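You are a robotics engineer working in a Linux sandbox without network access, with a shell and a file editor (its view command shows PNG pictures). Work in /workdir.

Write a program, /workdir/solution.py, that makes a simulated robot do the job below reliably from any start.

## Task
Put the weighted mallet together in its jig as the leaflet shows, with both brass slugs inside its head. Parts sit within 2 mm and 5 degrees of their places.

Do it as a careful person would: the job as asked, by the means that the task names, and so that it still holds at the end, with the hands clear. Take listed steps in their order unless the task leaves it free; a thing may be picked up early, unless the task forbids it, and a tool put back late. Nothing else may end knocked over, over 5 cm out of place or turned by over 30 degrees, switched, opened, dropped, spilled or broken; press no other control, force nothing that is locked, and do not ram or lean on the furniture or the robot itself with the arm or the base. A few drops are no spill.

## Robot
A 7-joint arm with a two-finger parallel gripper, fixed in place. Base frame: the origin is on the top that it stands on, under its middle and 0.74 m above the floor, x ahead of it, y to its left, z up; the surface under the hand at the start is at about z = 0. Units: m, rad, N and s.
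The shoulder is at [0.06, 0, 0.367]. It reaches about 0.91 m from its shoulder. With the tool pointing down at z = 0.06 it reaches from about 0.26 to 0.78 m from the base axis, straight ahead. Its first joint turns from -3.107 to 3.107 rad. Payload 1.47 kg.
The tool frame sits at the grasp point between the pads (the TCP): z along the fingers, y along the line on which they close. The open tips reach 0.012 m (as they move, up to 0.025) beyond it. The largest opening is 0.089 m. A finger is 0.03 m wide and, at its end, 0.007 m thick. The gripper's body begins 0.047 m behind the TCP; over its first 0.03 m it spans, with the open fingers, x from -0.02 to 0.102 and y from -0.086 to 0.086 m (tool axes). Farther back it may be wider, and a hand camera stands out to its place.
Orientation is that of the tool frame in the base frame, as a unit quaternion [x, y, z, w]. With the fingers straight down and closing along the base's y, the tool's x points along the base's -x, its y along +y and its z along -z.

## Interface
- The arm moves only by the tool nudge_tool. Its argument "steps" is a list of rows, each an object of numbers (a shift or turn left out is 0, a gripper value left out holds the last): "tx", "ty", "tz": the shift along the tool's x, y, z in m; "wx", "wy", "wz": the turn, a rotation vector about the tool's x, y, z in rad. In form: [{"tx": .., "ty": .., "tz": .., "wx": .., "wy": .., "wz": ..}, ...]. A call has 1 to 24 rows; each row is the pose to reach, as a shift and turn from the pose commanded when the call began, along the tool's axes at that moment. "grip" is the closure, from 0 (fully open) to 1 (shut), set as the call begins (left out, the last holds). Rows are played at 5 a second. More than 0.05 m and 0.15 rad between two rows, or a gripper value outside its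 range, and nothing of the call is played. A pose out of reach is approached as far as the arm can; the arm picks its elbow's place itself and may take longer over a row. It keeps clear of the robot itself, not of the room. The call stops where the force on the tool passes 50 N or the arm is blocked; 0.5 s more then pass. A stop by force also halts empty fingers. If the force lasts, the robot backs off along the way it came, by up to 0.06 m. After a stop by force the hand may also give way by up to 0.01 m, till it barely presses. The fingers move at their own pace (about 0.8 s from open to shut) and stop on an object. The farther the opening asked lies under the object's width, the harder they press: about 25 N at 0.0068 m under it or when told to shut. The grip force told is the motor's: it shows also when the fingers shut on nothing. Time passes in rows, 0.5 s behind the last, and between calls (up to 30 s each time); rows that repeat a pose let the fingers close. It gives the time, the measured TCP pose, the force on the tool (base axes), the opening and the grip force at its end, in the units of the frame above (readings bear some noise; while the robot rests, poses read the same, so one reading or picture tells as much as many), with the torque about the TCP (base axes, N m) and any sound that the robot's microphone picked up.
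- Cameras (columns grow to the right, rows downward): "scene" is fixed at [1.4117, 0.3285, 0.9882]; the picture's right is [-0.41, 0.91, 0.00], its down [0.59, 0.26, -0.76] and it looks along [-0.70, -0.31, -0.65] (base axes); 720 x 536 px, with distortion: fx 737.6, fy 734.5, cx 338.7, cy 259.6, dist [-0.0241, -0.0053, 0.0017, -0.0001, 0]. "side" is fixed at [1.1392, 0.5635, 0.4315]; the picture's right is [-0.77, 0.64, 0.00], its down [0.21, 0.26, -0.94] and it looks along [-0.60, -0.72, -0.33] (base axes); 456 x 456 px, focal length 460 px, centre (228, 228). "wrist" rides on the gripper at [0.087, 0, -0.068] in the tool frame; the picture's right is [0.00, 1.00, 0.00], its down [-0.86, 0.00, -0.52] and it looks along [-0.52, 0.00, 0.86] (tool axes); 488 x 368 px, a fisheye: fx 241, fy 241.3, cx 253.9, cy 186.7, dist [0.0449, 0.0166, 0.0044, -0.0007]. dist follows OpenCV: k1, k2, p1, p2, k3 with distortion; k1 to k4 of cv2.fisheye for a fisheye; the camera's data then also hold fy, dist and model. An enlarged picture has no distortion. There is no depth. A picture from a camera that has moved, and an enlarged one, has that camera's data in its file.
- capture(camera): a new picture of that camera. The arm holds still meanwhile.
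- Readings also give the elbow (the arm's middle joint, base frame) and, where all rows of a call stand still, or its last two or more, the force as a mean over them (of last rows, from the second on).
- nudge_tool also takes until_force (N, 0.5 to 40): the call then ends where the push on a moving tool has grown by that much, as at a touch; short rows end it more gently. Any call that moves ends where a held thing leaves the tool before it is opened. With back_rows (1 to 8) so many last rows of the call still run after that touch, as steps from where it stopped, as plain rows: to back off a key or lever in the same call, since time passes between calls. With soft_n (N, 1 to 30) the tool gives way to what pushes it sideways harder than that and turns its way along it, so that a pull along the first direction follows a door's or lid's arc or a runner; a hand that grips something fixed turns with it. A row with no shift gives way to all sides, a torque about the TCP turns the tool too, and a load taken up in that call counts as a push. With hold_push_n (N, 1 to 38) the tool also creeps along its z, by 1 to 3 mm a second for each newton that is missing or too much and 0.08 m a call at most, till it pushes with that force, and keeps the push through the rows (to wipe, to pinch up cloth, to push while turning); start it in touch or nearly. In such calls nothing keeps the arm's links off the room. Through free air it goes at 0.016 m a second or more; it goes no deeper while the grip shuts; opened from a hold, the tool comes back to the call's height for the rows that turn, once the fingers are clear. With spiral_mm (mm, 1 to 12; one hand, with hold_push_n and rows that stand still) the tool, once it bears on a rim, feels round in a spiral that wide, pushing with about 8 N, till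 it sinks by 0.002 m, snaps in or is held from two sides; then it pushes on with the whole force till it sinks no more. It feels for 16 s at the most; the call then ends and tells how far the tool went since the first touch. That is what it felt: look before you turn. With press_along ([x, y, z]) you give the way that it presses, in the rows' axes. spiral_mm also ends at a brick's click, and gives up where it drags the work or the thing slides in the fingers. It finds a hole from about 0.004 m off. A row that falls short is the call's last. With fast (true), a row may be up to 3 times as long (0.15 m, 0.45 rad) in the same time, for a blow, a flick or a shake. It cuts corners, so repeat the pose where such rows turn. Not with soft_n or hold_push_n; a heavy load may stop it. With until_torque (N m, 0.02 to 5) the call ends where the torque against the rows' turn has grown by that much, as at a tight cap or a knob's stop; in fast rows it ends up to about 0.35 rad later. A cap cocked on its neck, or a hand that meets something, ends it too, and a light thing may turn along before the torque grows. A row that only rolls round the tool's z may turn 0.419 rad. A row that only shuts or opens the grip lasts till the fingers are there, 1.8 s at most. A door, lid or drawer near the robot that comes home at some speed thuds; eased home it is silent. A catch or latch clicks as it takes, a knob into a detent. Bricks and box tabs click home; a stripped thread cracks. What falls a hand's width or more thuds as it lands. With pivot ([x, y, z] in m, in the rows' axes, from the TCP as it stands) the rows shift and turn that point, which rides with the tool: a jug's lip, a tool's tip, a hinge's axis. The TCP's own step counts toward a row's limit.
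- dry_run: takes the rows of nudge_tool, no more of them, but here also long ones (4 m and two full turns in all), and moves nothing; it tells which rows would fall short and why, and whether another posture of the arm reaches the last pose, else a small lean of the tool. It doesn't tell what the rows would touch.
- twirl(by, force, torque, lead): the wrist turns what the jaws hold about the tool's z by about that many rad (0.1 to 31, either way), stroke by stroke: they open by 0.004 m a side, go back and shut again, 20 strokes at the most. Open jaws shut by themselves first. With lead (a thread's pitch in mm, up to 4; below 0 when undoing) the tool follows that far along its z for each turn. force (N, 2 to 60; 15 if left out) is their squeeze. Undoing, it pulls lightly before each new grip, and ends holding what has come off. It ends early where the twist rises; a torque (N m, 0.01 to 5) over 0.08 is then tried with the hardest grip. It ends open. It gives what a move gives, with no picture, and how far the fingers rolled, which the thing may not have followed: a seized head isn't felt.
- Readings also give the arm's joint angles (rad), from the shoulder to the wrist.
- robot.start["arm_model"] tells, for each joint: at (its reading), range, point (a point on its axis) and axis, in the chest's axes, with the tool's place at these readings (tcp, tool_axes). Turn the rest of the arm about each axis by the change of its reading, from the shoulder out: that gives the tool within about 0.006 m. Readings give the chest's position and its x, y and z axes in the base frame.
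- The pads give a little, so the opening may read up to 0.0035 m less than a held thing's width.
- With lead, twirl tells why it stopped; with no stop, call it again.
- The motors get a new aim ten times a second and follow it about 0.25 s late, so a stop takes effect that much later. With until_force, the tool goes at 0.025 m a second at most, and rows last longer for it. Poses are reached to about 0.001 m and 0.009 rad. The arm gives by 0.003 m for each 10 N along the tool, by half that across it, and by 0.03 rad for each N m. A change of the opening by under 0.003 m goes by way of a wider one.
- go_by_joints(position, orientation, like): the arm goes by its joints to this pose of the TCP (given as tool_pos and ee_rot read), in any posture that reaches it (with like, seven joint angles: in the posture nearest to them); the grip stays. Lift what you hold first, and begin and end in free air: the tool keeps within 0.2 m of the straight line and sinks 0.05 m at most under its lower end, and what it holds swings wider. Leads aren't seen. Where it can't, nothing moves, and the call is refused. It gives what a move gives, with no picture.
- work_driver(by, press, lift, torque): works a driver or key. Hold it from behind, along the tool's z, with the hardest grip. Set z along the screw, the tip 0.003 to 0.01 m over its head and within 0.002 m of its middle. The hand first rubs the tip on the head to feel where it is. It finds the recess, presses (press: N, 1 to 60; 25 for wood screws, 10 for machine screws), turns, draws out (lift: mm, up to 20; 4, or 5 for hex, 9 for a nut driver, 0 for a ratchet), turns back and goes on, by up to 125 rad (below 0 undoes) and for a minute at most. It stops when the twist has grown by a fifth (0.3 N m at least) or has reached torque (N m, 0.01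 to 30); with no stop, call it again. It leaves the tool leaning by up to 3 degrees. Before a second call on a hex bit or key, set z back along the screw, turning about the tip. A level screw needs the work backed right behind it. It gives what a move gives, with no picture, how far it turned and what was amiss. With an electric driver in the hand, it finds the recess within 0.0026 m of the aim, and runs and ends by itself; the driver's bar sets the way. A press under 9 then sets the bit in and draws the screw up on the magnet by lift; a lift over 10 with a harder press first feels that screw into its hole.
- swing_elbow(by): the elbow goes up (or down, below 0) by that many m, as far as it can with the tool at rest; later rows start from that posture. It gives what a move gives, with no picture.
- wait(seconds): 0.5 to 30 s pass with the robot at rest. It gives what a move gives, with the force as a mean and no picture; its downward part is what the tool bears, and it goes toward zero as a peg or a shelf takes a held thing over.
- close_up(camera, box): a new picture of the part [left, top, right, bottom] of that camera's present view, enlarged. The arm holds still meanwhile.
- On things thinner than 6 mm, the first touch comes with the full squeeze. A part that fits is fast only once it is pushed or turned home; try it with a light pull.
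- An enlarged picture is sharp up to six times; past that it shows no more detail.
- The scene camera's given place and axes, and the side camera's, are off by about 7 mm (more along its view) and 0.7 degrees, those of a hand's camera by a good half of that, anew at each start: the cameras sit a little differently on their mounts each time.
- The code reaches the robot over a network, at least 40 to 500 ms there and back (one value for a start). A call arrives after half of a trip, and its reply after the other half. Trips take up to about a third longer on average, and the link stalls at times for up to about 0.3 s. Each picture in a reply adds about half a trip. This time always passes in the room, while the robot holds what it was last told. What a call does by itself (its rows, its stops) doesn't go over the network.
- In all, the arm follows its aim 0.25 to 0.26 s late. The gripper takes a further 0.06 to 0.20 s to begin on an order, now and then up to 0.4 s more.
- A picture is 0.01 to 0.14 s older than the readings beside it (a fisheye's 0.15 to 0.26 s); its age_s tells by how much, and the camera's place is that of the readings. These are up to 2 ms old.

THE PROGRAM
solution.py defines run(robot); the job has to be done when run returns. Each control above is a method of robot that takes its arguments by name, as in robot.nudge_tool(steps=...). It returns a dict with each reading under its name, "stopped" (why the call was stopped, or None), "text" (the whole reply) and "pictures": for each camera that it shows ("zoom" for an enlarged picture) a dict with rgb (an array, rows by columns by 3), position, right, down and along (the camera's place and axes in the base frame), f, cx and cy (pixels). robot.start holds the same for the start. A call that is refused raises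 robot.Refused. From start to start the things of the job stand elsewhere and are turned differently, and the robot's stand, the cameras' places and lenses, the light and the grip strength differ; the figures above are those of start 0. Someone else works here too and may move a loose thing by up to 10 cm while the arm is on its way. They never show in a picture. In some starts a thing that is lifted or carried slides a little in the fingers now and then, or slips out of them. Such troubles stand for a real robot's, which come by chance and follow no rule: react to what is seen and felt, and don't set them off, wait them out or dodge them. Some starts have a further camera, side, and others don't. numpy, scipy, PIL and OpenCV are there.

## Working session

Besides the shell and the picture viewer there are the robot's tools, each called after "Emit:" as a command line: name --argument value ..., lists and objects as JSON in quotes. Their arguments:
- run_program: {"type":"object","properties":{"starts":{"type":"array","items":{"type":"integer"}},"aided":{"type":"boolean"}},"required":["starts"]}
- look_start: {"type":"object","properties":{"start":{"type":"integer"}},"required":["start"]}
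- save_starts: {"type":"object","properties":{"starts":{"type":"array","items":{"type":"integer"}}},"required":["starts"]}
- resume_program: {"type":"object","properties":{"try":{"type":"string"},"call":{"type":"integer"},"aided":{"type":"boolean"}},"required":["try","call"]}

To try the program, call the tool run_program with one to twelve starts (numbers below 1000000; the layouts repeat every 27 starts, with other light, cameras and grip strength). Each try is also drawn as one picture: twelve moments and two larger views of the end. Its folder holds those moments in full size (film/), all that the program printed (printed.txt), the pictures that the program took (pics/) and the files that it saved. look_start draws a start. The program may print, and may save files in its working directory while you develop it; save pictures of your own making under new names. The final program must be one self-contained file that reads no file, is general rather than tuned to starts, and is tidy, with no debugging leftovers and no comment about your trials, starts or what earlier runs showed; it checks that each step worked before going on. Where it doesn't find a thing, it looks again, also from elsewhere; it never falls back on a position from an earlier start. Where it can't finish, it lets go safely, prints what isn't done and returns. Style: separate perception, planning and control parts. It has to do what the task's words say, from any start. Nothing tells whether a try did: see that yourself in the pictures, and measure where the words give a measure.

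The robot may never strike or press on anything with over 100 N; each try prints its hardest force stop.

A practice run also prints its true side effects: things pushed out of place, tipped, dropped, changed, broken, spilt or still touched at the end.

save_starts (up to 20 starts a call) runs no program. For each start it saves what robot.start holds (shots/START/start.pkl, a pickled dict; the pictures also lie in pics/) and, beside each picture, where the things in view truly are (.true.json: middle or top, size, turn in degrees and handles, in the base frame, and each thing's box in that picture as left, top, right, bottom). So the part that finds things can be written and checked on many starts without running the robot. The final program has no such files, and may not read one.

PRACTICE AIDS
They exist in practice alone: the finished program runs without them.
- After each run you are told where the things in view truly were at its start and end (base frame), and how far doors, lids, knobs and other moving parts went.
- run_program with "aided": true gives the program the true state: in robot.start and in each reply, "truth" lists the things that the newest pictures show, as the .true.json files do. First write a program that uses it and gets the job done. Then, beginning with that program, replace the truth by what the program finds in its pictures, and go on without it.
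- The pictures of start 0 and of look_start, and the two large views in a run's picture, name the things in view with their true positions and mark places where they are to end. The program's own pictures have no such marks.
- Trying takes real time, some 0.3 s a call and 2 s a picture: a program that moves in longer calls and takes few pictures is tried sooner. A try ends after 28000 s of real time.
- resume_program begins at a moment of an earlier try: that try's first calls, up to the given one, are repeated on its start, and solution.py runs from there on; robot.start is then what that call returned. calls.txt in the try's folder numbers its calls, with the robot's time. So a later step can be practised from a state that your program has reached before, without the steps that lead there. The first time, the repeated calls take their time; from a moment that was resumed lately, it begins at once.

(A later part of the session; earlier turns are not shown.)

```bash
cd /workdir && f(){ sed 's/array//g; s/nudge_tool stopped in //; s/: the force on the tool changed by as much as was asked; the commanded pose now lies on the row.s line, as far along as the tool got//' $1 | cut -c1-${2:-200}; }; f runs/011_start0/dbg.txt | sed -n '10,26p'; echo; f runs/011_start1/dbg.txt | sed -n '18,75p'
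```

```text
[35 43s] sight True sup 0.90 n 294 [-1.4 -0.7  6.9  3.  -6.1 -0.1] jig [ 520.5 -174.1] 179.94 doubt 1.0
[39 48s] sight True sup 0.99 n 252 [-1.6 -1.   7.   2.5 -5.9 -0.3] jig [ 520.5 -174.2] 179.96 doubt 0.8
[43 53s] sight True sup 0.97 n 296 [-1.7 -0.7  7.1  3.1 -5.4  1.2] jig [ 520.4 -174.4] 179.88 doubt 0.7
[48 58s]   measure True sup 0.97 n 431 e [ 0.   0.5 -0. ]
[54 70s] take cheek True tilt 0 w 56.0 cost 0.1
[58 72s]   held sup 0.84 n 496 (([-0.4, -0.5, -0.3, -4.5,  0.1,  6.4]), 'e', ([-0.1,  0.9,  0.1]))
[59 75s]    stop row 6: the held thing left the tool; the commanded pose is now the measured one F [0.4, -0.8, 0.2]
[61 75s]   held sup 0.16 n 379 None
[61 75s] !! lower cheek: the cheek is not to be seen in the hand
[63 78s] !! lower cheek: the cheek has left the fingers
[69 85s]   measure True sup 0.98 n 422 e [-0.4  0.8 -0. ]
[75 97s] take cheek True tilt 20 w 55.9 cost 0.7
[79 101s]   held sup 0.86 n 412 (([-0.4,  0.6,  0.1,  2.5,  0.9, -3.9]), 'e', ([-0.1, -0.2, -0.3]))
[82 103s]   held sup 0.95 n 422 (([ 0. , -0.1,  0.2, -4.9,  2.5, -0.8]), 'e', ([ 0.1, -0.3,  0.1]))
[84 106s]    stop row 3 F [-0.5, 0.5, 0.2]
[85 107s] !! lower cheek: the cheek did not go in
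[90 110s]   held sup 0.86 n 413 (([ 0.2, -0.1, -0.4,  1. ,  2. ,  1.9]), 'e', ([ 0.2, -0.1,  0.1]))

[64 80s]   release at [ 0.5 -0.3 20.1] F [-1.5 -1.2  0.4] w 56.0
[67 84s]   seated cheek sup 0.99 n 282 (([-0.2,  0.4, -0.1, -1.2,  0.3, -1. ]), 'e', ([ 0.4, -0.1, -0.1]))
[72 89s]   measure True sup 0.97 n 74 e [ 0.4 -1.   0. ]
[78 100s] take dowel True tilt 0 w 10.3 cost 0.2
[81 102s]   held sup 0.97 n 97 (([ 0. ,  0.8, -0.4, -0.2,  1. , -0.3]), 'e', ([ 0.8, -0.9,  0.3]))
[83 104s]   held sup 0.98 n 99 (([-0.2,  0.1, -0.1,  0.2,  1.8, -0.7]), 'e', ([ 0.1, -1. ,  0.2]))
[85 108s]    stop row 8 F [0.1, 0.4, -0.2]
[86 109s] !! front right dowel: the dowel did not go in
[90 113s]   held sup 0.98 n 95 (([  0.1,  -0.1,   0.1,   0.3, -15.2,  -0.6]), 'e', ([-0.2, -1. , -0.3]))
[92 115s]   held sup 0.98 n 101 (([-0. , -0.1,  0.3,  0.4,  1. , -0.6]), 'e', ([ 0.5, -0.6, -0.6]))
[94 118s]    stop row 7 F [-0.7, -0.4, -0.3]
[95 119s] !! front right dowel: the dowel did not go in
[99 123s]   held sup 0.99 n 97 (([ -0.1,  -0.1,  -0.5,  -0.1, -29.7,  -0.7]), 'e', ([ 0.1, -0.8,  0.2]))
[101 125s]   held sup 0.97 n 97 (([-0.2,  0.2,  0.1,  0.7,  0.4, -0.2]), 'e', ([-0. , -0.5, -0.2]))
[103 130s]    stop row 13 F [-0.1, 0.1, 1.1]
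[103 130s]   release at [-19.  -37.9  39.9] F [-0.1  0.1  1.1] w 10.3
[106 133s]   seated dowel sup 1.00 n 79 (([ 0.8, -0.5,  1. , -2.1,  1.7,  0. ]), 'e', ([ 0.8, -0.5,  1. ]))
[111 138s]   measure True sup 0.97 n 74 e [ 0.2 -1.2  0. ]
[117 148s] take dowel True tilt 0 w 10.1 cost 0.2
[120 152s]   held sup 0.93 n 96 (([-0.1,  1.3,  0.5,  2.9, 17. , -0.4]), 'e', ([-0.2, -1.7, -0.7]))
[122 155s]   held sup 0.93 n 100 (([ 0.1, -0.4,  0.1, -0.2, -3.9, -0.6]), 'e', ([ 0.4, -0.8, -0. ]))
[124 158s]    stop row 7 F [-1.1, -1.0, -1.0]
[125 159s] !! rear right dowel: the dowel did not go in
[129 163s]   held sup 0.95 n 96 (([-0.3, -0.2,  0.2, -1.7, -5.9, -0.5]), 'e', ([-0.2, -1. , -0.7]))
[131 165s]   held sup 0.95 n 99 (([-0.1,  0.1, -0.4,  0.2, -0.9, -0.8]), 'e', ([-0.1, -0.8, -1. ]))
[133 168s]    stop row 7 F [0.7, 0.3, 0.1]
[134 169s] !! rear right dowel: the dowel did not go in
[138 173s]   held sup 0.91 n 95 (([ -0. ,  -0.2,   0.1,  -0.4, -25.7,  -0.5]), 'e', ([-0. , -0.8, -0.3]))
[140 175s]   held sup 0.97 n 98 (([ 0.1,  0.4, -0.3,  2. , -3.4, -0.3]), 'e', ([-0.5, -1.1, -1. ]))
[142 178s]    stop row 8 F [-0.4, -1.2, 0.0]
[143 179s] !! rear right dowel: the dowel did not go in
[147 183s]   held sup 0.92 n 93 (([ -0.2,  -0.5,   0.4,   0.3, -23.9,  -0.2]), 'e', ([-0.1, -1.4, -0.4]))
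[149 185s]   held sup 0.97 n 100 (([ 0.2,  0.2, -0. , -1.3,  0.1, -0.7]), 'e', ([-0.4, -0.7, -0.5]))
[151 188s]    stop row 7 F [0.0, 0.6, 0.5]
[152 190s] !! rear right dowel: the dowel did not go in
[156 193s]   held sup 0.96 n 94 (([-0.4,  0.1,  0. , -0.3, -6.4, -0.5]), 'e', ([-0.2, -1.6, -1. ]))
[158 195s]   held sup 0.96 n 98 (([-0. ,  0. , -0.2, -0.9, -2.2, -0.7]), 'e', ([ 0.2, -1.3, -0.6]))
[160 200s]   release at [ 18.8 -36.8  39.2] F [-0.2 -0.6  1.2] w 10.1
[163 203s]   seated dowel sup 1.00 n 77 (([ 0.5, -1. ,  0.1,  0.7, -2.9, -0. ]), 'e', ([ 0.6, -1. ,  0.1]))
[168 208s]   measure True sup 0.96 n 74 e [ 0.2 -0.3  0. ]
[174 218s] take dowel True tilt 0 w 10.1 cost 0.2
[175 221s]    stop go_by_joints the held thing left the tool; the commanded pose is now the measured one F [-0.3, 0.2, 0.6]
[175 221s] !! front left dowel: the dowel has left the fingers
[176 222s]    stop row 1: the held thing left the tool; the commanded pose is now the measured one F [-0.2, 0.3, 1.4]
[182 228s]   measure True sup 0.92 n 74 e [ 0.8 -1.1  0. ]
[188 240s] take dowel True tilt 0 w 9.8 cost 0.4
[192 245s]   held sup 0.91 n 94 (([ 0.9,  0.9,  0.1,  2.7, 10.7, -0.5]), 'e', ([ 0.6, -0.7,  0. ]))
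[194 248s]   held sup 0.95 n 99 (([ 0.2,  0. ,  0.2, -1.2,  0.1, -0.4]), 'e', ([ 0.5, -0.1, -0.1]))
[196 251s]    stop row 8 F [0.2, -0.7, -0.4]
[197 252s] !! front left dowel: the dowel did not go in
[201 256s]   held sup 0.92 n 95 (([-0.1, -0. , -0.1, -0.2, -3.2, -0.5]), 'e', ([ 0. , -1.2, -0.3]))
[203 258s]   held sup 0.94 n 98 (([-0.4, -0.1, -0.3, -1. ,  1. , -0.4]), 'e', ([-0.3, -0.8,  0.2]))
[205 262s]    stop row 13 F [0.1, 0.2, 1.4]
[205 262s]   release at [-17.6  39.1  40.2] F [0.1 0.2 1.4] w 9.8
[208 266s]   seated dowel sup 0.98 n 81 (([-0.3, -0.6,  1.2,  0.3, -5.7, -0. ]), 'e', ([ 0.7, -0.6,  1.2]))
[213 266s] !! rear left dowel: no dowel is to be seen
[219 269s] !! rear left dowel: no dowel is to be seen
[225 272s] !! rear left dowel: no dowel is to be seen
```

```bash
cd /workdir && cat > show.sh <<'E'
#!/bin/bash
sed 's/array//g; s/nudge_tool stopped in //; s/: the force on the tool changed by as much as was asked; the commanded pose now lies on the row.s line, as far along as the tool got//; s/; the commanded pose is now the measured one//; s/[][(),'"'"']//g; s/  */ /g' runs/$1/dbg.txt | cut -c1-${2:-170}
E
chmod +x show.sh; ./show.sh 011_start5 | sed -n '13,200p' | awk '!/scan/' | uniq -f2 | head -100; sed -n 76,88p runs/011_start5/calls.txt
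```

```text
46 55s measure True sup 0.98 n 430 e 0. 1.1 -0. 
52 66s take cheek True tilt 0 w 56.2 cost 0.3
56 69s held sup 0.91 n 493 0.6 -0.3 0.4 2.3 5.4 -4.1 e -0.2 1. -0.4
59 72s held sup 0.93 n 501 0.2 0.2 -0. 2.8 0.2 0.8 e -0.4 0.2 0.1
61 76s stop row 10 F -1.2 -0.4 1.0
61 76s release at -0.3 -0.4 20.1 F -1.2 -0.4 1. w 56.2
64 80s seated cheek sup 0.99 n 278 0.4 0.5 0.1 2.2 -0.1 0.2 e 0.4 1.5 0.1
69 85s measure True sup 1.00 n 75 e -0.1 0.2 0. 
75 95s take dowel True tilt 0 w 9.9 cost 0.2
78 98s held sup 0.94 n 69 0.1 -0.6 -0.6 5.1 5.2 0.5 e 0.3 0.8 1.2
80 100s held sup 0.99 n 99 -0.1 -0.1 0.2 -3.5 -0.5 0.2 e 0.7 0.2 0.5
82 104s stop row 14 F 0.0 0.4 0.2
82 104s release at -17.9 -39.1 40.6 F 0. 0.4 0.2 w 9.9
85 108s seated dowel sup 1.00 n 79 -0.3 0.5 1. 1.5 -0.9 0. e 0.3 1. 1. 
90 113s measure True sup 1.00 n 75 e 0.1 0.6 0. 
96 124s take dowel True tilt 0 w 9.9 cost 0.2
99 127s held sup 0.99 n 93 -0.9 -0.8 -0. 2.7 14.2 0.2 e -0.5 0.7 -0.4
101 128s held sup 1.00 n 65 0.5 0.4 -0.3 1.4 -2.8 -0. e -0. 0.4 0.4
103 133s release at 17.8 -38.6 40.2 F -1.3 -0.9 5.2 w 9.9
106 137s seated dowel sup 1.00 n 79 0.7 -0.2 0.4 -1.4 1.4 0. e 0.4 0.4 0.4
111 142s measure True sup 1.00 n 77 e -0.1 0.4 0. 
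117 153s take dowel True tilt 0 w 10.2 cost 0.3
120 157s held sup 0.97 n 100 -0.5 -0.6 0.1 1.9 13.8 0.6 e -0.9 0.8 0.1
122 160s held sup 0.98 n 103 -0.1 -0. -0.2 -0.8 1.4 0.3 e -0.3 0.6 -0. 
124 163s stop row 7 F 0.1 0.2 0.5
125 164s !! front left dowel: the dowel did not go in
129 167s held sup 0.97 n 69 -0. 0.4 0. -1.2 -27.5 0.9 e -0.3 0.4 0.1
131 169s held sup 0.99 n 104 -0.1 -0.4 0. -0.5 6.1 0.6 e -0.9 -0.1 -0.2
133 172s stop row 7 F 0.4 -1.4 0.5
134 173s !! front left dowel: the dowel did not go in
138 177s held sup 0.99 n 96 -0.6 -0.1 0.4 0.6 -20.7 0.6 e -0.5 0.3 -0.4
140 179s held sup 0.97 n 72 0.8 0.6 -1.1 0.7 -8.1 0.6 e 0.1 0.4 -0. 
142 183s stop row 13 F -0.8 -1.1 0.0
142 183s release at -18.5 38.4 40.4 F -0.8 -1.1 0. w 10.2
145 186s seated dowel sup 1.00 n 77 -0.2 0.5 0.6 1.2 1.3 0. e 0.4 1. 0.6
151 192s measure True sup 1.00 n 75 e 0.2 0.7 0. 
157 202s take dowel True tilt 0 w 10.2 cost 0.3
160 206s held sup 0.97 n 99 -2. -0.7 0.5 2.4 18.9 0.3 e -0.4 -0.1 -0.8
162 209s held sup 0.95 n 73 0.2 0.3 -0.8 0.3 -7.5 0.3 e 0.1 -0.1 0.3
164 213s stop row 13 F -0.4 -0.8 0.7
164 213s release at 19.3 38.5 40.3 F -0.4 -0.8 0.7 w 10.2
167 216s seated dowel sup 0.99 n 80 -0.5 0.4 0.7 3.4 -4.4 -0. e 0. 1. 0.7
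173 224s measure True sup 1.00 n 363 e -0.1 0.7 -0. 
179 234s take core True tilt 10 w 56.0 cost 0.8
183 241s held sup 0.88 n 310 1.6 -0.1 0.1 -3.5 10.6 2. e -0.5 0.8 -0.3
185 242s held sup 0.87 n 318 -0.4 -0. -0.4 0.2 0.2 -0.8 e 0.2 -0.1 0.3
188 250s stop row 2 F 0.3 -0.5 1.0
188 250s release at -0. -38.5 40.5 F 0.3 -0.5 1. w 56.0
191 253s seated core sup 0.97 n 266 0.7 0.2 -0.5 -0.5 -2.1 10.5 e 0.8 0.7 -0.5
197 260s measure True sup 1.00 n 392 e -0.2 0.6 0. 
203 272s take core True tilt 0 w 48.0 cost 0.8
206 275s held sup 0.94 n 357 0.5 -0.5 -0.2 7.9 -2.2 7.2 e -0.7 0.7 -0.1
208 277s held sup 0.93 n 366 -0.1 -0.2 0.2 1.5 1.7 -0.9 e -1. 1. 0.3
211 284s release at -0.5 37.9 39.8 F -0.7 -0.8 4.9 w 48.0
214 288s seated core sup 0.95 n 298 0.9 0.5 -0.2 1.5 2.3 -3.6 e -0. 1.1 -0.2
220 293s measure True sup 0.57 n 103 e 0. 0.5 -0.5
226 304s take slug True tilt 0 w 17.9 cost 0.8
229 306s held sup 0.59 n 120 -0.1 -0.4 -1.2 -16. 65.1 2.9 e -0.2 0.8 0.3
231 308s held sup 0.60 n 105 0. -0.1 0.4 -0.3 24.3 0.9 e 0.5 0.1 0.8
233 312s release at -0.6 -39.3 53.7 F -1.1 0. 1.3 w 17.9
236 315s seated slug sup 0.60 n 105 0. 0. 0. 0. 0. 0. e 0.1 0.5 -0.5
242 322s measure False sup 0.46 n 109 e -0.3 1.3 -0.5
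242 322s take slug False tilt 10 w 31.9 cost 0.6
249 327s measure False sup 0.44 n 109 e -0.2 0.1 -0.5
249 327s take slug False tilt 10 w 31.9 cost 0.7
256 332s measure False sup 0.43 n 109 e 0. 0.2 -0.5
256 332s take slug False tilt 10 w 31.9 cost 0.7
263 337s measure False sup 0.45 n 109 e 0. 0.2 -0.5
263 337s take slug False tilt 10 w 31.9 cost 0.7
270 342s measure False sup 0.42 n 109 e 0. 0.2 -0.5
270 342s take slug False tilt 10 w 31.9 cost 0.7
277 347s measure False sup 0.46 n 109 e 0. 0.2 -0.5
277 347s take slug False tilt 10 w 31.9 cost 0.7
284 352s measure False sup 0.41 n 109 e 0. 0.2 -0.5
284 352s take slug False tilt 10 w 31.9 cost 0.7
291 357s measure False sup 0.42 n 109 e 0. 0.2 -0.5
291 357s take slug False tilt 10 w 31.9 cost 0.7
291 357s !! left slug: the slug could not be taken
299 363s measure False sup 0.46 n 109 e -0.2 0.6 -0.5
299 363s take slug False tilt 10 w 31.9 cost 0.6
306 368s measure False sup 0.44 n 109 e -0.2 0.3 -0.5
306 368s take slug False tilt 10 w 31.9 cost 0.7
313 373s measure False sup 0.44 n 109 e -0.2 0.3 -0.5
313 373s take slug False tilt 10 w 31.9 cost 0.7
320 378s measure False sup 0.43 n 109 e -0.1 0.3 -0.5
320 378s take slug False tilt 10 w 31.9 cost 0.7
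327 384s measure False sup 0.43 n 109 e -0.1 0.3 -0.5
327 384s take slug False tilt 10 w 31.9 cost 0.7
334 389s measure False sup 0.44 n 109 e -0.1 0.3 -0.5
334 389s take slug False tilt 10 w 31.9 cost 0.7
341 394s measure False sup 0.42 n 109 e -0.1 0.4 -0.5
341 394s take slug False tilt 10 w 31.9 cost 0.7
348 399s measure False sup 0.44 n 109 e -0.1 0.3 -0.5
348 399s take slug False tilt 10 w 31.9 cost 0.7
348 399s !! left slug: the slug could not be taken
356 405s measure False sup 0.45 n 109 e -0.3 0.6 -0.5
356 405s take slug False tilt 10 w 31.9 cost 0.7
363 411s measure False sup 0.48 n 109 e -0.1 0.1 -0.5
363 411s take slug False tilt 10 w 31.9 cost 0.7
370 416s measure False sup 0.48 n 109 e -0.1 0.1 -0.5
76 96.9 s go_by_joints
77 98.0 s wait
78 98.1 s close_up
79 99.9 s nudge_tool
80 100.0 s close_up
81 101.1 s nudge_tool
82 104.5 s nudge_tool
83 106.0 s nudge_tool
84 108.0 s nudge_tool
85 108.1 s close_up
86 109.4 s nudge_tool
87 111.7 s go_by_joints
88 112.8 s wait
```

```bash
cd /workdir && wc -l src/*.py debug.py && cat build.sh show.sh && cat src/a_geometry.py src/b_models.py
```

```text
   141 src/a_geometry.py
   230 src/b_models.py
   269 src/c_vision.py
   255 src/d_finding.py
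   218 src/e_eyes.py
   167 src/f_kinematics.py
   286 src/g_planning.py
    75 src/h_control.py
   273 src/i_job.py
    96 debug.py
  2010 total
#!/bin/bash
# build.sh [final]
cd /workdir; python3 - "$1" <<'P'
import glob, sys
s = '\n\n\n'.join(open(f).read().strip('\n') for f in sorted(glob.glob('src/*.py'))) + '\n'
if sys.argv[1] != 'final': s += open('debug.py').read()
compile(s, 'solution.py', 'exec'); open('solution.py', 'w').write(s); print(s.count('\n'), 'lines')
P
python3 -m pyflakes solution.py 2>/dev/null | head
#!/bin/bash
sed 's/array//g; s/nudge_tool stopped in //; s/: the force on the tool changed by as much as was asked; the commanded pose now lies on the row.s line, as far along as the tool got//; s/; the commanded pose is now the measured one//; s/[][(),'"'"']//g; s/  */ /g' runs/$1/dbg.txt | cut -c1-${2:-170}
"""Puts the weighted mallet together in its jig, in the order of the leaflet:
lower cheek, four dowels, two cores, two brass slugs, handle, upper cheek.

The file has five parts: geometry and the models of the things, perception,
planning, control, and the job that joins them. Poses are 4 x 4 matrices in the
base frame; units are m, rad and N.
"""
import copy
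import itertools
from dataclasses import dataclass, field

import cv2
import numpy as np
from scipy import ndimage
from scipy.optimize import least_squares
from scipy.sparse.csgraph import dijkstra
from scipy.spatial.transform import Rotation

# =============================================================================
# Geometry
# =============================================================================

X, Y, Z = np.eye(3)
DEG = np.pi / 180


class Trouble(Exception):
    """A step did not work out."""


def unit(v):
    v = np.asarray(v, float)
    return v / np.maximum(np.linalg.norm(v, axis=-1, keepdims=True), 1e-12)


def turn(vector):
    """The rotation matrix of a rotation vector."""
    return Rotation.from_rotvec(vector).as_matrix()


def turn_of(matrix):
    """The rotation vector of a rotation matrix."""
    return Rotation.from_matrix(matrix).as_rotvec()


def pose_of(position=(0, 0, 0), rotation=np.eye(3)):
    pose = np.eye(4)
    pose[:3, :3], pose[:3, 3] = rotation, position
    return pose


def flat_pose(x, y, z, yaw=0.0):
    return pose_of((x, y, z), turn(Z * yaw))


def inverse(pose):
    return pose_of(-pose[:3, :3].T @ pose[:3, 3], pose[:3, :3].T)


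def moved(pose, points):
    return np.asarray(points) @ pose[:3, :3].T + pose[:3, 3]


def shifted(pose, by):
    return pose_of(pose[:3, 3] + by, pose[:3, :3])


def nudged(pose, twist):
    """The pose shifted and turned about its own origin, along the outer axes."""
    return pose_of(pose[:3, 3] + twist[:3], turn(twist[3:]) @ pose[:3, :3])


def twist_to(start, end):
    """The twist that nudges start to end."""
    return np.r_[end[:3, 3] - start[:3, 3], turn_of(end[:3, :3] @ start[:3, :3].T)]


def gap(a, b):
    """Distance and angle between two poses."""
    twist = twist_to(a, b)
    return np.linalg.norm(twist[:3]), np.linalg.norm(twist[3:])


def yaw_of(pose):
    return np.arctan2(pose[1, 0], pose[0, 0])


def grid(*ranges):
    """All combinations of the given values, one to a row."""
    return np.array(list(itertools.product(*ranges)), float)


@dataclass
class Box:
    """A box; with a rounding, the space within that distance of it."""
    pose: np.ndarray
    half: np.ndarray
    rounding: float = 0.0

    @staticmethod
    def between(low, high, rounding=0.0):
        low, high = np.array(low, float), np.array(high, float)
        return Box(pose_of((low + high) / 2), np.abs(high - low) / 2, rounding)

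    def at(self, pose):
        return Box(pose @ self.pose, self.half, self.rounding)

    def grown(self, by):
        return Box(self.pose, self.half, self.rounding + by)

    def widened(self, by):
        """Grown on its level only."""
        return Box(self.pose, self.half + by * (1 - np.abs(self.pose[2, :3])), self.rounding)

    def corners(self):
        return moved(self.pose, grid(*[(-1, 1)] * 3) * (self.half + self.rounding))

    def distance(self, points):
        """Signed distance of the points from the box."""
        over = np.abs((points - self.pose[:3, 3]) @ self.pose[:3, :3]) - self.half
        outside = np.maximum(over, 0)
        return (np.sqrt(np.einsum('...i,...i', outside, outside)) - self.rounding
                + np.minimum(np.maximum(np.maximum(over[..., 0], over[..., 1]), over[..., 2]), 0))


def hidden(eye, points, boxes):
    """Which points lie behind one of the boxes, seen from the eye."""
    result = np.zeros(len(points), bool)
    if not len(boxes):
        return result
    poses, halves = np.array([box.pose for box in boxes]), np.array([box.half + box.rounding for box in boxes])
    distances = np.linalg.norm(points - eye, axis=1)
    rays, middles = (points - eye) / distances[:, None], poses[:, :3, 3] - eye
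    aside = np.sum(middles ** 2, axis=1) - np.maximum(rays @ middles.T, 0) ** 2
    ray, box = np.nonzero(aside < np.sum(halves ** 2, axis=1))
    middle = np.einsum('bi,bij->bj', middles, poses[:, :3, :3])[box]
    way = np.einsum('ni,nij->nj', rays[ray], poses[box, :3, :3]) + 1e-12
    a, b = (middle - halves[box]) / way, (middle + halves[box]) / way
    enter, leave = np.minimum(a, b).max(1), np.maximum(a, b).min(1)
    result[ray[(enter < leave) & (enter > 0) & (enter < distances[ray] - 0.002)]] = True
    return result
# =============================================================================
# Models of the things
# =============================================================================

HALF_TURNS = [np.eye(3)] + [turn(axis * np.pi) for axis in (X, Y, Z)]
ROD_TURNS = [flip @ turn(Z * angle) for flip in HALF_TURNS[:2] for angle in np.arange(24) * 15 * DEG]
COUNTERSINK = 0.001


def circle(radius, level, count=24):
    angles = np.arange(count) * 2 * np.pi / count
    return np.column_stack([radius * np.cos(angles), radius * np.sin(angles), np.full(count, level)])


def block(low, high):
    return Box.between(low, high).corners()


def rod(radius, length, bevel):
    return np.vstack([circle(r, side * z) for side in (-1, 1)
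                      for r, z in ((radius, length / 2 - bevel), (radius - bevel, length / 2))])


def bar(stations, height=0.024, bevel=0.0015):
    """A piece with bevelled edges whose half widths are given at stations along x."""
    ends = {stations[0][0]: bevel, stations[-1][0]: -bevel}
    return [point for x, half in stations for a in (-1, 1) for b in (-1, 1)
            for point in ((x, a * half, b * (height / 2 - bevel)),
                          (x + ends.get(x, 0), a * (half - bevel), b * height / 2))]


def post(x, y, radius, low, high):
    """A box that is rounded into an upright rod."""
    return Box.between((x, y, low + radius / 2), (x, y, high - radius / 2), radius)


class Shape:
    """A thing made of convex pieces, with round holes through it along its z.

    turns are the rotations that leave it looking the same; lies are the ways, other than
    upright, in which it can come to rest; waist is its size where it is gripped.
    """

    def __init__(self, name, colour, pieces, holes=(), boxes=None, turns=(np.eye(3),), lies=(), waist=None):
        self.name, self.colour = name, colour
        self.turns = [pose_of(rotation=rotation) for rotation in turns]
        self.rests = [np.eye(3)] + [turn(axis * np.pi / 2) for axis in lies]
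        self.is_round = len(turns) > 4
        groups = [np.asarray(piece, float) for piece in pieces]
        low, high = np.vstack(groups).min(0), np.vstack(groups).max(0)
        self.size = high - low
        self.waist = self.size if waist is None else np.array(waist)
        self.boxes = boxes or [Box.between(group.min(0), group.max(0)) for group in groups]
        inside = np.vstack([moved(box.pose, grid(*[np.linspace(-0.6, 0.6, 5)] * 2, (0.3, 0.8)) * (box.half + box.rounding))
                            for box in self.boxes])
        sides = []
        for x, y, radius in holes:
            inside = inside[np.hypot(inside[:, 0] - x, inside[:, 1] - y) > radius + 0.004]
            for side, level in ((1, high[2] - COUNTERSINK), (-1, low[2] + COUNTERSINK)):
                groups.append(circle(radius, level)[::side] + (x, y, 0))
                sides.append(side)
        self.corners, self.inside = np.vstack(groups), inside
        indices = np.split(np.arange(len(self.corners)), np.cumsum([len(group) for group in groups])[:-1])
        self.pieces = indices[:len(pieces)]
        self.rims = list(zip(indices[len(pieces):], sides))

    def boxes_at(self, pose):
        return [box.at(pose) for box in self.boxes]

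    def lowest(self, pose):
        return moved(pose, self.corners)[:, 2].min()

    def nearest_turn(self, pose, wanted):
        """The pose among those that look like this one which is turned least from the wanted one."""
        if self.is_round:
            axis = pose[:3, 2] * (1 if pose[:3, 2] @ wanted[:3, 2] >= 0 else -1)
            swing = Rotation.align_vectors([axis], [wanted[:3, 2]])[0].as_matrix()
            return pose_of(pose[:3, 3], swing @ wanted[:3, :3])
        return min((pose @ same for same in self.turns), key=lambda option: gap(option, wanted)[1])


# The jig's frame lies on the bench under the middle of the head, with x along the handle.
JIG_TOP = 0.012
HOLE_X, HOLE_Y = 0.0185, 0.0385
NECK_TO_MIDDLE = 0.1023
RACK_SLOTS = [pose_of((x, 0, 0.022)) for x in (-0.063, -0.021, 0.021, 0.063)]


def _stops():
    profile = [(0, 0.0117), (0.0097, 0.0117), (0.0097, 0.0201), (0.002, 0.0201), (0, 0.0175)]
    for a, b in grid((-1, 1), (-1, 1)):
        yield [(a * (0.0287 + u), b * y, z) for u, z in profile for y in (0.0452, 0.0729)]
        yield [(a * x, b * (0.0632 + u), z) for u, z in profile for x in (0.0127, 0.0287)]


STOPS = Shape('jig', 'blue', [*_stops(), block((0.2253, -0.029, JIG_TOP), (0.2493, 0.029, 0.029))])
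JIG_PLATE = Shape('jig plate', 'grey', [block((-0.0545, -0.0845, 0), (0.2645, 0.0845, JIG_TOP))])
RACK = Shape('rack', 'grey', [block((-0.085, -0.022, -0.011), (0.085, 0.022, 0.011))], turns=HALF_TURNS[::3])
CHEEK = Shape('cheek', 'walnut', [block((-0.028, -0.0625, -0.008), (0.028, 0.0625, 0.008))],
              [(a * HOLE_X, b * HOLE_Y, 0.0053) for a in (-1, 1) for b in (-1, 1)], turns=HALF_TURNS, lies=[Y])
CORE = Shape('core', 'red', [block((-0.028, -0.024, -0.012), (0.028, 0.024, 0.012))],
             [(-HOLE_X, 0, 0.0053), (HOLE_X, 0, 0.0053), (0, 0, 0.0094)], turns=HALF_TURNS, lies=[X, Y])
DOWEL = Shape('dowel', 'maple', [rod(0.005, 0.056, 0.0013)], boxes=[post(0, 0, 0.005, -0.027, 0.027)],
              turns=ROD_TURNS, lies=[Y])
SLUG = Shape('slug', 'brass', [rod(0.0089, 0.023, 0.001)], boxes=[post(0, 0, 0.009, -0.009, 0.009)],
             turns=ROD_TURNS, lies=[Y])
HANDLE = Shape('handle', 'maple',
               [bar([(-0.1435, 0.016), (-0.1405, 0.019), (-0.132, 0.019)]),
                bar([(-0.134, 0.0139), (-0.0707, 0.0139)]),
                bar([(-0.0727, 0.019), (-0.0618, 0.019), (-0.0273, 0.0134)]),
                bar([(-0.0293, 0.0134), (0.05, 0.0139)]),
                bar([(0.048, 0.0139), (0.1234, 0.0174), (0.1385, 0.016), (0.1435, 0.011)])],
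               turns=HALF_TURNS[:2], lies=[X], waist=(0.287, 0.0274, 0.024))
PART_COUNTS = {CHEEK: 2, DOWEL: 4, CORE: 2, SLUG: 2, HANDLE: 1}

# The leaflet is a board that leans back on a foot, facing its frame's -y.
BOARD_POSE = pose_of((0, -0.0945, 0.001), turn(X * 60 * DEG))
BOARD = Box.between((-0.21, 0, -0.002), (0.21, 0.304, 0.002)).at(BOARD_POSE)
LEAFLET = Shape('leaflet', 'grey', [BOARD.corners()],
                boxes=[BOARD, Box.between((-0.21, -0.0965, 0), (0.21, 0.0965, 0.004)),
                       Box.between((-0.17, 0, 0), (0.17, 0.09, 0.16))])
LEAFLET_TOP = BOARD.corners()[:, 2].max()
WALL = Box.between((-2, 0, -0.1), (2, 0.3, 2))

# The robot's own stand: plate, pedestal, pole and the column of the arm.
SHOULDER = np.array([0.06, 0, 0.367])
FARTHEST = 0.93     # nothing beyond this distance from the shoulder belongs to the job
STAND = [Box.between((-0.135, -0.135, 0.065), (0.135, 0.21, 0.1)),
         Box.between((-0.075, -0.075, 0), (0.075, 0.075, 0.02), 0.035),
         post(-0.1, 0.17, 0.045, 0.1, 0.13), post(-0.1, 0.17, 0.03, 0.1, 1.5),
         post(0.06, 0, 0.063, 0.1, 0.42)]

# The hand, in the tool's frame.
CAMERA_MOUNT = pose_of((0.0866, 0, -0.0673), np.column_stack([Y, unit((-0.8557, 0, -0.5175)),
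                                                              unit((-0.5175, 0, 0.8557))]))
FULL_OPENING = 0.089
PAD_HALF_WIDTH, PAD_LENGTH, PAD_THICKNESS = 0.015, 0.037, 0.007


def tip_reach(opening):
    """How far the finger tips reach beyond the TCP; they swing on links 55 mm long."""
    return np.sqrt(0.055 ** 2 - (opening / 2 - 0.009) ** 2) - 0.03


def hand_blinds(opening):
    """Boxes round what the hand hides from its own camera."""
    half, tip = opening / 2, tip_reach(opening)
    boxes = [Box.between((-0.025, -0.09, -0.15), (0.021, 0.09, -0.046))]
    for side in (-1, 1):
        boxes += [Box.between((-0.016, side * (half - 0.0006), -0.05), (0.016, side * (half + 0.008), tip + 0.001)),
                  Box.between((-0.01, side * half, -0.05), (0.01, side * (half + 0.015), tip - 0.008)),
                  Box.between((-0.015, side * half * 0.6, -0.05), (0.015, side * (half + 0.035), tip - 0.04))]
    return boxes


@dataclass(eq=False)
class Thing:
    shape: Shape
    pose: np.ndarray
    doubt: float = 0.0      # how far off the pose may be

    @property
    def position(self):
        return self.pose[:3, 3]

    def boxes(self):
        return self.shape.boxes_at(self.pose)


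@dataclass
class Berth:
    """A place of a part, and how far the part has to rise straight up to be free of it."""
    pose: np.ndarray
    rise: float = 0.008


class World:
    """Where everything is, as far as is known."""

    def __init__(self):
        self.jig = self.leaflet = self.wall = None
        self.backdrop_doubt = 0.05
        self.cruise_level = LEAFLET_TOP + 0.02      # the hand and what it carries travel above this
        self.rack = None
        self.loose = []
        self.built = []

    def fixtures(self):
        return STOPS.boxes_at(self.jig) + JIG_PLATE.boxes_at(self.jig) if self.jig is not None else []

    def backdrop(self):
        boxes = LEAFLET.boxes_at(self.leaflet) if self.leaflet is not None else []
        return boxes + ([WALL.at(self.wall)] if self.wall is not None else [])

    def things(self, but=()):
        return [thing for thing in self.loose + self.built + [self.rack] if thing and thing not in but]

    def blinds(self, but=()):
        """What may hide something from a camera."""
        return self.backdrop() + self.fixtures() + [box for thing in self.things(but) for box in thing.boxes()]

    def missing(self, shape):
        return PART_COUNTS[shape] - sum(thing.shape is shape for thing in self.loose + self.built)

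    def floor_under(self, point):
        """The level of the bench, or of the jig's plate, at this point."""
        on_jig = self.jig is not None and JIG_PLATE.boxes_at(self.jig)[0].distance(np.r_[point[:2], 0.005]) < 0
        return JIG_TOP if on_jig else 0.0

    def is_racked(self, thing):
        return thing.shape is DOWEL and abs(thing.pose[2, 2]) > 0.7 and thing.position[2] > 0.03

    def berth_of(self, thing):
        return Berth(thing.pose, 0.022 if self.is_racked(thing) else 0.008)

    def companions(self, thing):
        """The thing and those that move with it."""
        racked = [other for other in self.loose if self.is_racked(other)]
        return racked + [self.rack] if self.rack and thing in racked + [self.rack] else [thing]

    def forget(self, thing):
        """Strikes out a thing that is not where it was thought to be."""
        gone = self.companions(thing)
        self.loose = [other for other in self.loose if other not in gone]
        self.rack = None if self.rack in gone else self.rack

    def is_workplace(self, point):
        """Whether a part of the job may lie at this point."""
        return (np.linalg.norm(point[:2] - SHOULDER[:2]) < FARTHEST and np.linalg.norm(point - self.jig[:3, 3]) < 0.9
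                and (self.wall is None or moved(inverse(self.wall), point)[1] < 0))
```

```bash
cd /workdir && cat src/h_control.py src/i_job.py
```

```text
# =============================================================================
# Control
# =============================================================================

ROWS_PER_CALL = 24
STIFFNESS = 3300.0      # of the arm along the tool, N/m


class OutOfReach(Trouble):
    """The arm can't go there."""


class Arm:
    """Moves the arm and the fingers. Every move is taken from the measured pose."""

    def __init__(self, robot):
        self.robot = robot
        self._read(robot.start)

    def _read(self, reply):
        self.pose = pose_of(reply['tool_pos'], Rotation.from_quat(reply['ee_rot']).as_matrix())
        self.joints = np.array(reply['joint angles'])
        self.opening = reply['gripper_width']
        self.force = np.array(reply.get('mean force', reply['ft_force']))
        self.stopped = reply['stopped']

    def _rows(self, poses):
        twists = [twist_to(np.eye(4), inverse(self.pose) @ pose) for pose in poses]
        return [dict(zip(('tx', 'ty', 'tz', 'wx', 'wy', 'wz'), map(float, twist))) for twist in twists]

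    def _steps(self, corners, step):
        poses = []
        for a, b in zip([self.pose] + corners, corners):
            distance, angle = gap(a, b)
            count = int(max(distance / step, angle / 0.1)) + 1
            poses += [nudged(a, twist_to(a, b) * (k + 1) / count) for k in range(count)]
        return poses

    def can_follow(self, corners):
        return 'would fall short' not in self.robot.dry_run(steps=self._rows(corners))

    def glide(self, corners, step=0.02, **options):
        """Goes along straight lines through the poses; tells whether it got to the last without a stop."""
        poses = self._steps(list(corners), step)
        poses.append(poses[-1])
        for first in range(0, len(poses), ROWS_PER_CALL):
            some = poses[first:first + ROWS_PER_CALL]
            self._read(self.robot.nudge_tool(steps=self._rows(some), **options))
            if self.stopped:
                return False
            distance, angle = gap(self.pose, some[-1])
            if distance > 0.007 or angle > 0.07:
                raise OutOfReach('the arm fell short of its aim')
        return True

    def shift(self, by, step=0.02, **options):
        return self.glide([shifted(self.pose, by)], step, **options)

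    def go_by_joints(self, pose, joints):
        try:
            self._read(self.robot.go_by_joints(position=pose[:3, 3].tolist(), like=joints.tolist(),
                                               orientation=Rotation.from_matrix(pose[:3, :3]).as_quat().tolist()))
        except self.robot.Refused as refusal:
            raise OutOfReach(f'the arm does not go there ({refusal})') from None
        return not self.stopped

    def set_opening(self, opening):
        """Opens the fingers that wide; with 0 they grip as hard as they can."""
        self._read(self.robot.nudge_tool(steps=[{'tz': 0.0}], grip=float(np.clip(1 - opening / FULL_OPENING, 0, 1))))

    def rest(self):
        self._read(self.robot.wait(seconds=0.5))

    def holds(self, width):
        return max(width - 0.0055, 0.004) < self.opening < width + 0.004
# =============================================================================
# The job
# =============================================================================

@dataclass
class Step:
    """One part of the mallet: its place in the jig, how deep it goes in, and from how high it is let slide home."""
    name: str
    shape: Shape
    place: tuple
    depth: float
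    drop: float = 0.0


SIDES = (('right', -1), ('left', 1))
STEPS = [Step('lower cheek', CHEEK, (0, 0, 0.02), 0.008),
         *(Step(f'{end} {side} dowel', DOWEL, (a * HOLE_X, b * HOLE_Y, 0.04), 0.016)
           for side, b in SIDES for end, a in (('front', -1), ('rear', 1))),
         *(Step(f'{side} core', CORE, (0, b * HOLE_Y, 0.04), 0.04) for side, b in SIDES),
         *(Step(f'{side} slug', SLUG, (0, b * HOLE_Y, 0.0395), 0.011, drop=0.013) for side, b in SIDES),
         Step('handle', HANDLE, (NECK_TO_MIDDLE, 0, 0.04), 0.024),
         Step('upper cheek', CHEEK, (0, 0, 0.06), 0.016)]
ENTRY_GAP = 0.006       # a part is lined up this far above the point where it goes in
TALLEST_PART = 0.068


@dataclass
class Load:
    """A part in the hand."""
    shape: Shape
    pose: np.ndarray        # in the tool's frame
    width: float

    def hold(self):
        return Hold(inverse(self.pose), self.width)


class Job:
    def __init__(self, robot):
        self.world, self.arm = World(), Arm(robot)
        kinematics = Kinematics(robot.start)
        self.eyes = Eyes(robot, self.arm, kinematics, self.world)
        self.planner = Planner(kinematics, self.world)
        self.load = None
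        self.done = []

    def run(self):
        self.survey()
        for step in STEPS:
            self.persist(step.name, lambda: self.build(step))
            self.done.append(step)
        self.park()

    def persist(self, name, action, tries=8):
        for _ in range(tries):
            try:
                return action()
            except Trouble as trouble:
                print(f'{name}: {trouble}')
                self.recover()
        raise Trouble(f'gave up on the {name}')

    def recover(self):
        self.arm.shift(Z * max(0.14 - self.arm.pose[2, 3], 0.01))

    # ---- getting about

    def balls(self):
        """What the hand takes up, with its load."""
        hand = hand_balls(self.arm.opening)
        return np.vstack([hand, part_balls(self.load.shape, self.load.pose)]) if self.load else hand

    def travel(self, pose, joints):
        route = self.planner.route(self.arm.joints, joints, self.balls())
        if route is None:
            raise OutOfReach('there is no free way')
        stages = self.planner.stages(self.arm.joints, route)
        poses = self.planner.kinematics.forward(stages)[0]
        poses[-1] = pose
        for waypoint, posture in zip(poses, stages):
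            arrived = self.arm.go_by_joints(waypoint, posture)
            self.check_load()
            if not arrived:
                raise Trouble(f'stopped on the way ({self.arm.stopped})')

    def look_at(self, points, heights, unlike=()):
        """Goes to where the hand's camera sees the points, turned away from the poses in unlike, and looks."""
        def cost(lookout):
            turned = min([gap(lookout.pose, pose)[1] for pose in unlike] + [1.6])
            return lookout.cost + 0.6 * distance_of(self.arm.joints, lookout.joints) - 3 * turned

        for lookout in sorted(self.planner.lookouts(points, heights, self.balls()), key=cost)[:4]:
            try:
                self.travel(lookout.pose, lookout.joints)
            except OutOfReach:
                continue
            self.arm.rest()
            return self.eyes.wide()
        return None

    def park(self):
        self.arm.shift(Z * 0.05)

    # ---- finding things

    def survey(self):
        """Finds the jig and what stands round it, and learns how the hand's camera sits."""
        world, eyes, arm = self.world, self.eyes, self.arm
        arm.shift(Z * max(0.335 - arm.pose[2, 3], 0.0))
        if not eyes.spot_jig(eyes.overviews):
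            raise Trouble('the jig is not to be seen')
        eyes.spot_backdrop(eyes.overviews)
        visited, views = [], []
        for _ in range(4):
            view = self.look_at(moved(world.jig, [(0.06, 0, 0.02)]), (0.4, 0.45), visited)
            if view:
                visited.append(arm.pose)
                eyes.sight_jig(view)
                view = eyes.corrected(view)
                eyes.scan(view)
                views.append(view)
        views = [eyes.corrected(view) for view in views]
        eyes.overviews += views
        is_plain = eyes.spot_backdrop(views + [eyes.first['scene']])
        world.backdrop_doubt, world.cruise_level = 0.008 if is_plain else 0.03, TALLEST_PART + 0.004
        visited = []
        for _ in range(3):
            view = self.look_at(moved(world.jig, [(0, 0, 0.02)]), (0.19,), visited)
            if view:
                visited.append(arm.pose)
                eyes.sight_jig(view)
                eyes.scan(eyes.corrected(view))
        if eyes.mount_doubt > 0.002:
            raise Trouble('the jig could not be measured')

    def find(self, shape):
        """A loose part of this shape; if none is known, the bench is searched for it."""
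        def known():
            return [thing for thing in self.world.loose if thing.shape is shape]

        if not known():
            self.eyes.scan(self.eyes.wide())
        for camera in self.eyes.first:
            if not known() and camera != 'wrist':
                self.eyes.scan(self.eyes.wide(camera))
        if not known():
            raise Trouble(f'no {shape.name} is to be seen')
        return min(known(), key=lambda thing: np.linalg.norm(thing.position - self.world.jig[:3, 3]))

    # ---- taking a part

    def build(self, step):
        seat = self.world.jig @ pose_of(step.place)
        berth = Berth(shifted(seat, Z * step.drop), step.depth + ENTRY_GAP)
        if not self.load:
            self.fetch(step.shape, berth)
        self.insert(step, berth)
        pose = self.eyes.seated(step.shape, seat)
        self.world.built.append(Thing(step.shape, seat if pose is None else pose))

    def fetch(self, shape, berth):
        """Ends with a part of this shape in the hand, held so that it can be put down at the berth."""
        for _ in range(8):
            thing = self.find(shape)
            plan, spot = self.planner.move(thing, berth), None
            if not plan:
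                plan, spot = self.planner.detour(thing, berth, self.eyes.is_bench)
            if not plan:
                raise Trouble(f'there is no way to take the {shape.name}')
            if self.take(thing, plan[0]):
                if not spot:
                    return
                self.put_down(spot)
        raise Trouble(f'the {shape.name} could not be taken')

    def take(self, thing, pick):
        """Hovers over a part, looks at it and picks it up; False if it has to be planned anew."""
        arm, hold = self.arm, pick.hold
        arm.set_opening(hold.width + 2 * GRASP_PLAY)
        self.travel(pick.path[0], pick.joints)
        arm.rest()
        wide = self.eyes.wide()
        self.eyes.scan(wide)
        if thing not in self.world.loose or not self.eyes.measure(thing, wide):
            self.world.forget(thing)
            return False
        pick = self.planner.access(thing.shape, self.world.berth_of(thing), hold, Room.of(self.world, but=[thing]),
                                   GRASP_PLAY, arm.joints)
        if not pick or np.any(np.array(gap(pick.path[0], arm.pose)) > (0.035, 0.3)):
            return False
        hover, entry, grasp = pick.path
        if not arm.can_follow([hover, entry, grasp]):
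            self.planner.barred.append(grasp)
            return False
        arm.glide([hover])
        if not (arm.glide([entry], 0.006, until_force=4) and arm.glide([grasp], 0.005, until_force=4)):
            arm.glide([hover])
            raise Trouble(f'the fingers met something on their way to the {thing.shape.name}')
        in_hand = inverse(arm.pose) @ pick.part
        arm.set_opening(0)
        if not arm.holds(hold.width):
            arm.set_opening(hold.width + 2 * GRASP_PLAY)
            arm.glide([entry, hover])
            raise Trouble(f'the fingers did not close on the {thing.shape.name}')
        self.world.loose.remove(thing)
        self.load = Load(thing.shape, squared(in_hand, hold), hold.width)
        arm.glide([shifted(arm.pose, pose[:3, 3] - grasp[:3, 3]) for pose in (entry, hover)], 0.01)
        self.check_load()
        return True

    def check_load(self):
        if self.load and not self.arm.holds(self.load.width):
            name, self.load = self.load.shape.name, None
            raise Trouble(f'the {name} has left the fingers')

    # ---- putting a part down

    def bring(self, berth):
        """Carries the load to hover over the berth; gives the access."""
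        load = self.load
        place = self.planner.access(load.shape, berth, load.hold(), Room.of(self.world), RELEASE_PLAY, self.arm.joints)
        if not place:
            raise Trouble(f'the {load.shape.name} cannot be put down as it is held')
        self.travel(place.path[0], place.joints)
        self.arm.rest()
        return place

    def let_go(self, place):
        arm = self.arm
        arm.set_opening(self.load.width + 2 * RELEASE_PLAY)
        self.load = None
        arm.glide([shifted(arm.pose, pose[:3, 3] - place.path[2, :3, 3]) for pose in place.path[1::-1]], 0.012)

    def put_down(self, berth):
        shape, place = self.load.shape, self.bring(berth)
        self.arm.glide([place.path[1], shifted(place.path[2], -Z * 0.003)], 0.004, until_force=3)
        self.let_go(place)
        self.world.loose.append(Thing(shape, berth.pose, 0.005))

    def insert(self, step, berth):
        arm, load = self.arm, self.load
        place = self.bring(berth)
        for spread in (0.002, 0.001):
            in_hand = self.eyes.held(load.shape, load.pose, spread)
            if in_hand is None:
                raise Trouble(f'the {load.shape.name} is not to be seen in the hand')
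            load.pose = in_hand
            goal = load.shape.nearest_turn(berth.pose, arm.pose @ load.pose) @ inverse(load.pose)
            arm.glide([shifted(goal, Z * berth.rise)], 0.012)
        free = arm.force
        arm.shift(-Z * (arm.pose[2, 3] - goal[2, 3] + 0.002 * (not step.drop)), 0.002, until_force=6)
        short = arm.pose[2, 3] - goal[2, 3]
        if short > 0.002:
            arm.shift(Z * (berth.rise - short))
            raise Trouble(f'the {load.shape.name} did not go in')
        self.let_go(place)


def squared(in_hand, hold):
    """A part's pose in the tool's frame, once the pads have centred it and turned it flat to them."""
    if not hold.is_square:
        return in_hand
    planned = inverse(hold.pose)
    twist = twist_to(planned, in_hand)
    return nudged(planned, twist * (1, 0, 1, 0, 1, 0))


def run(robot):
    job = Job(robot)
    try:
        job.run()
    except Trouble as trouble:
        print(f'Stopped: {trouble}. Not done:', ', '.join(step.name for step in STEPS if step not in job.done))
```

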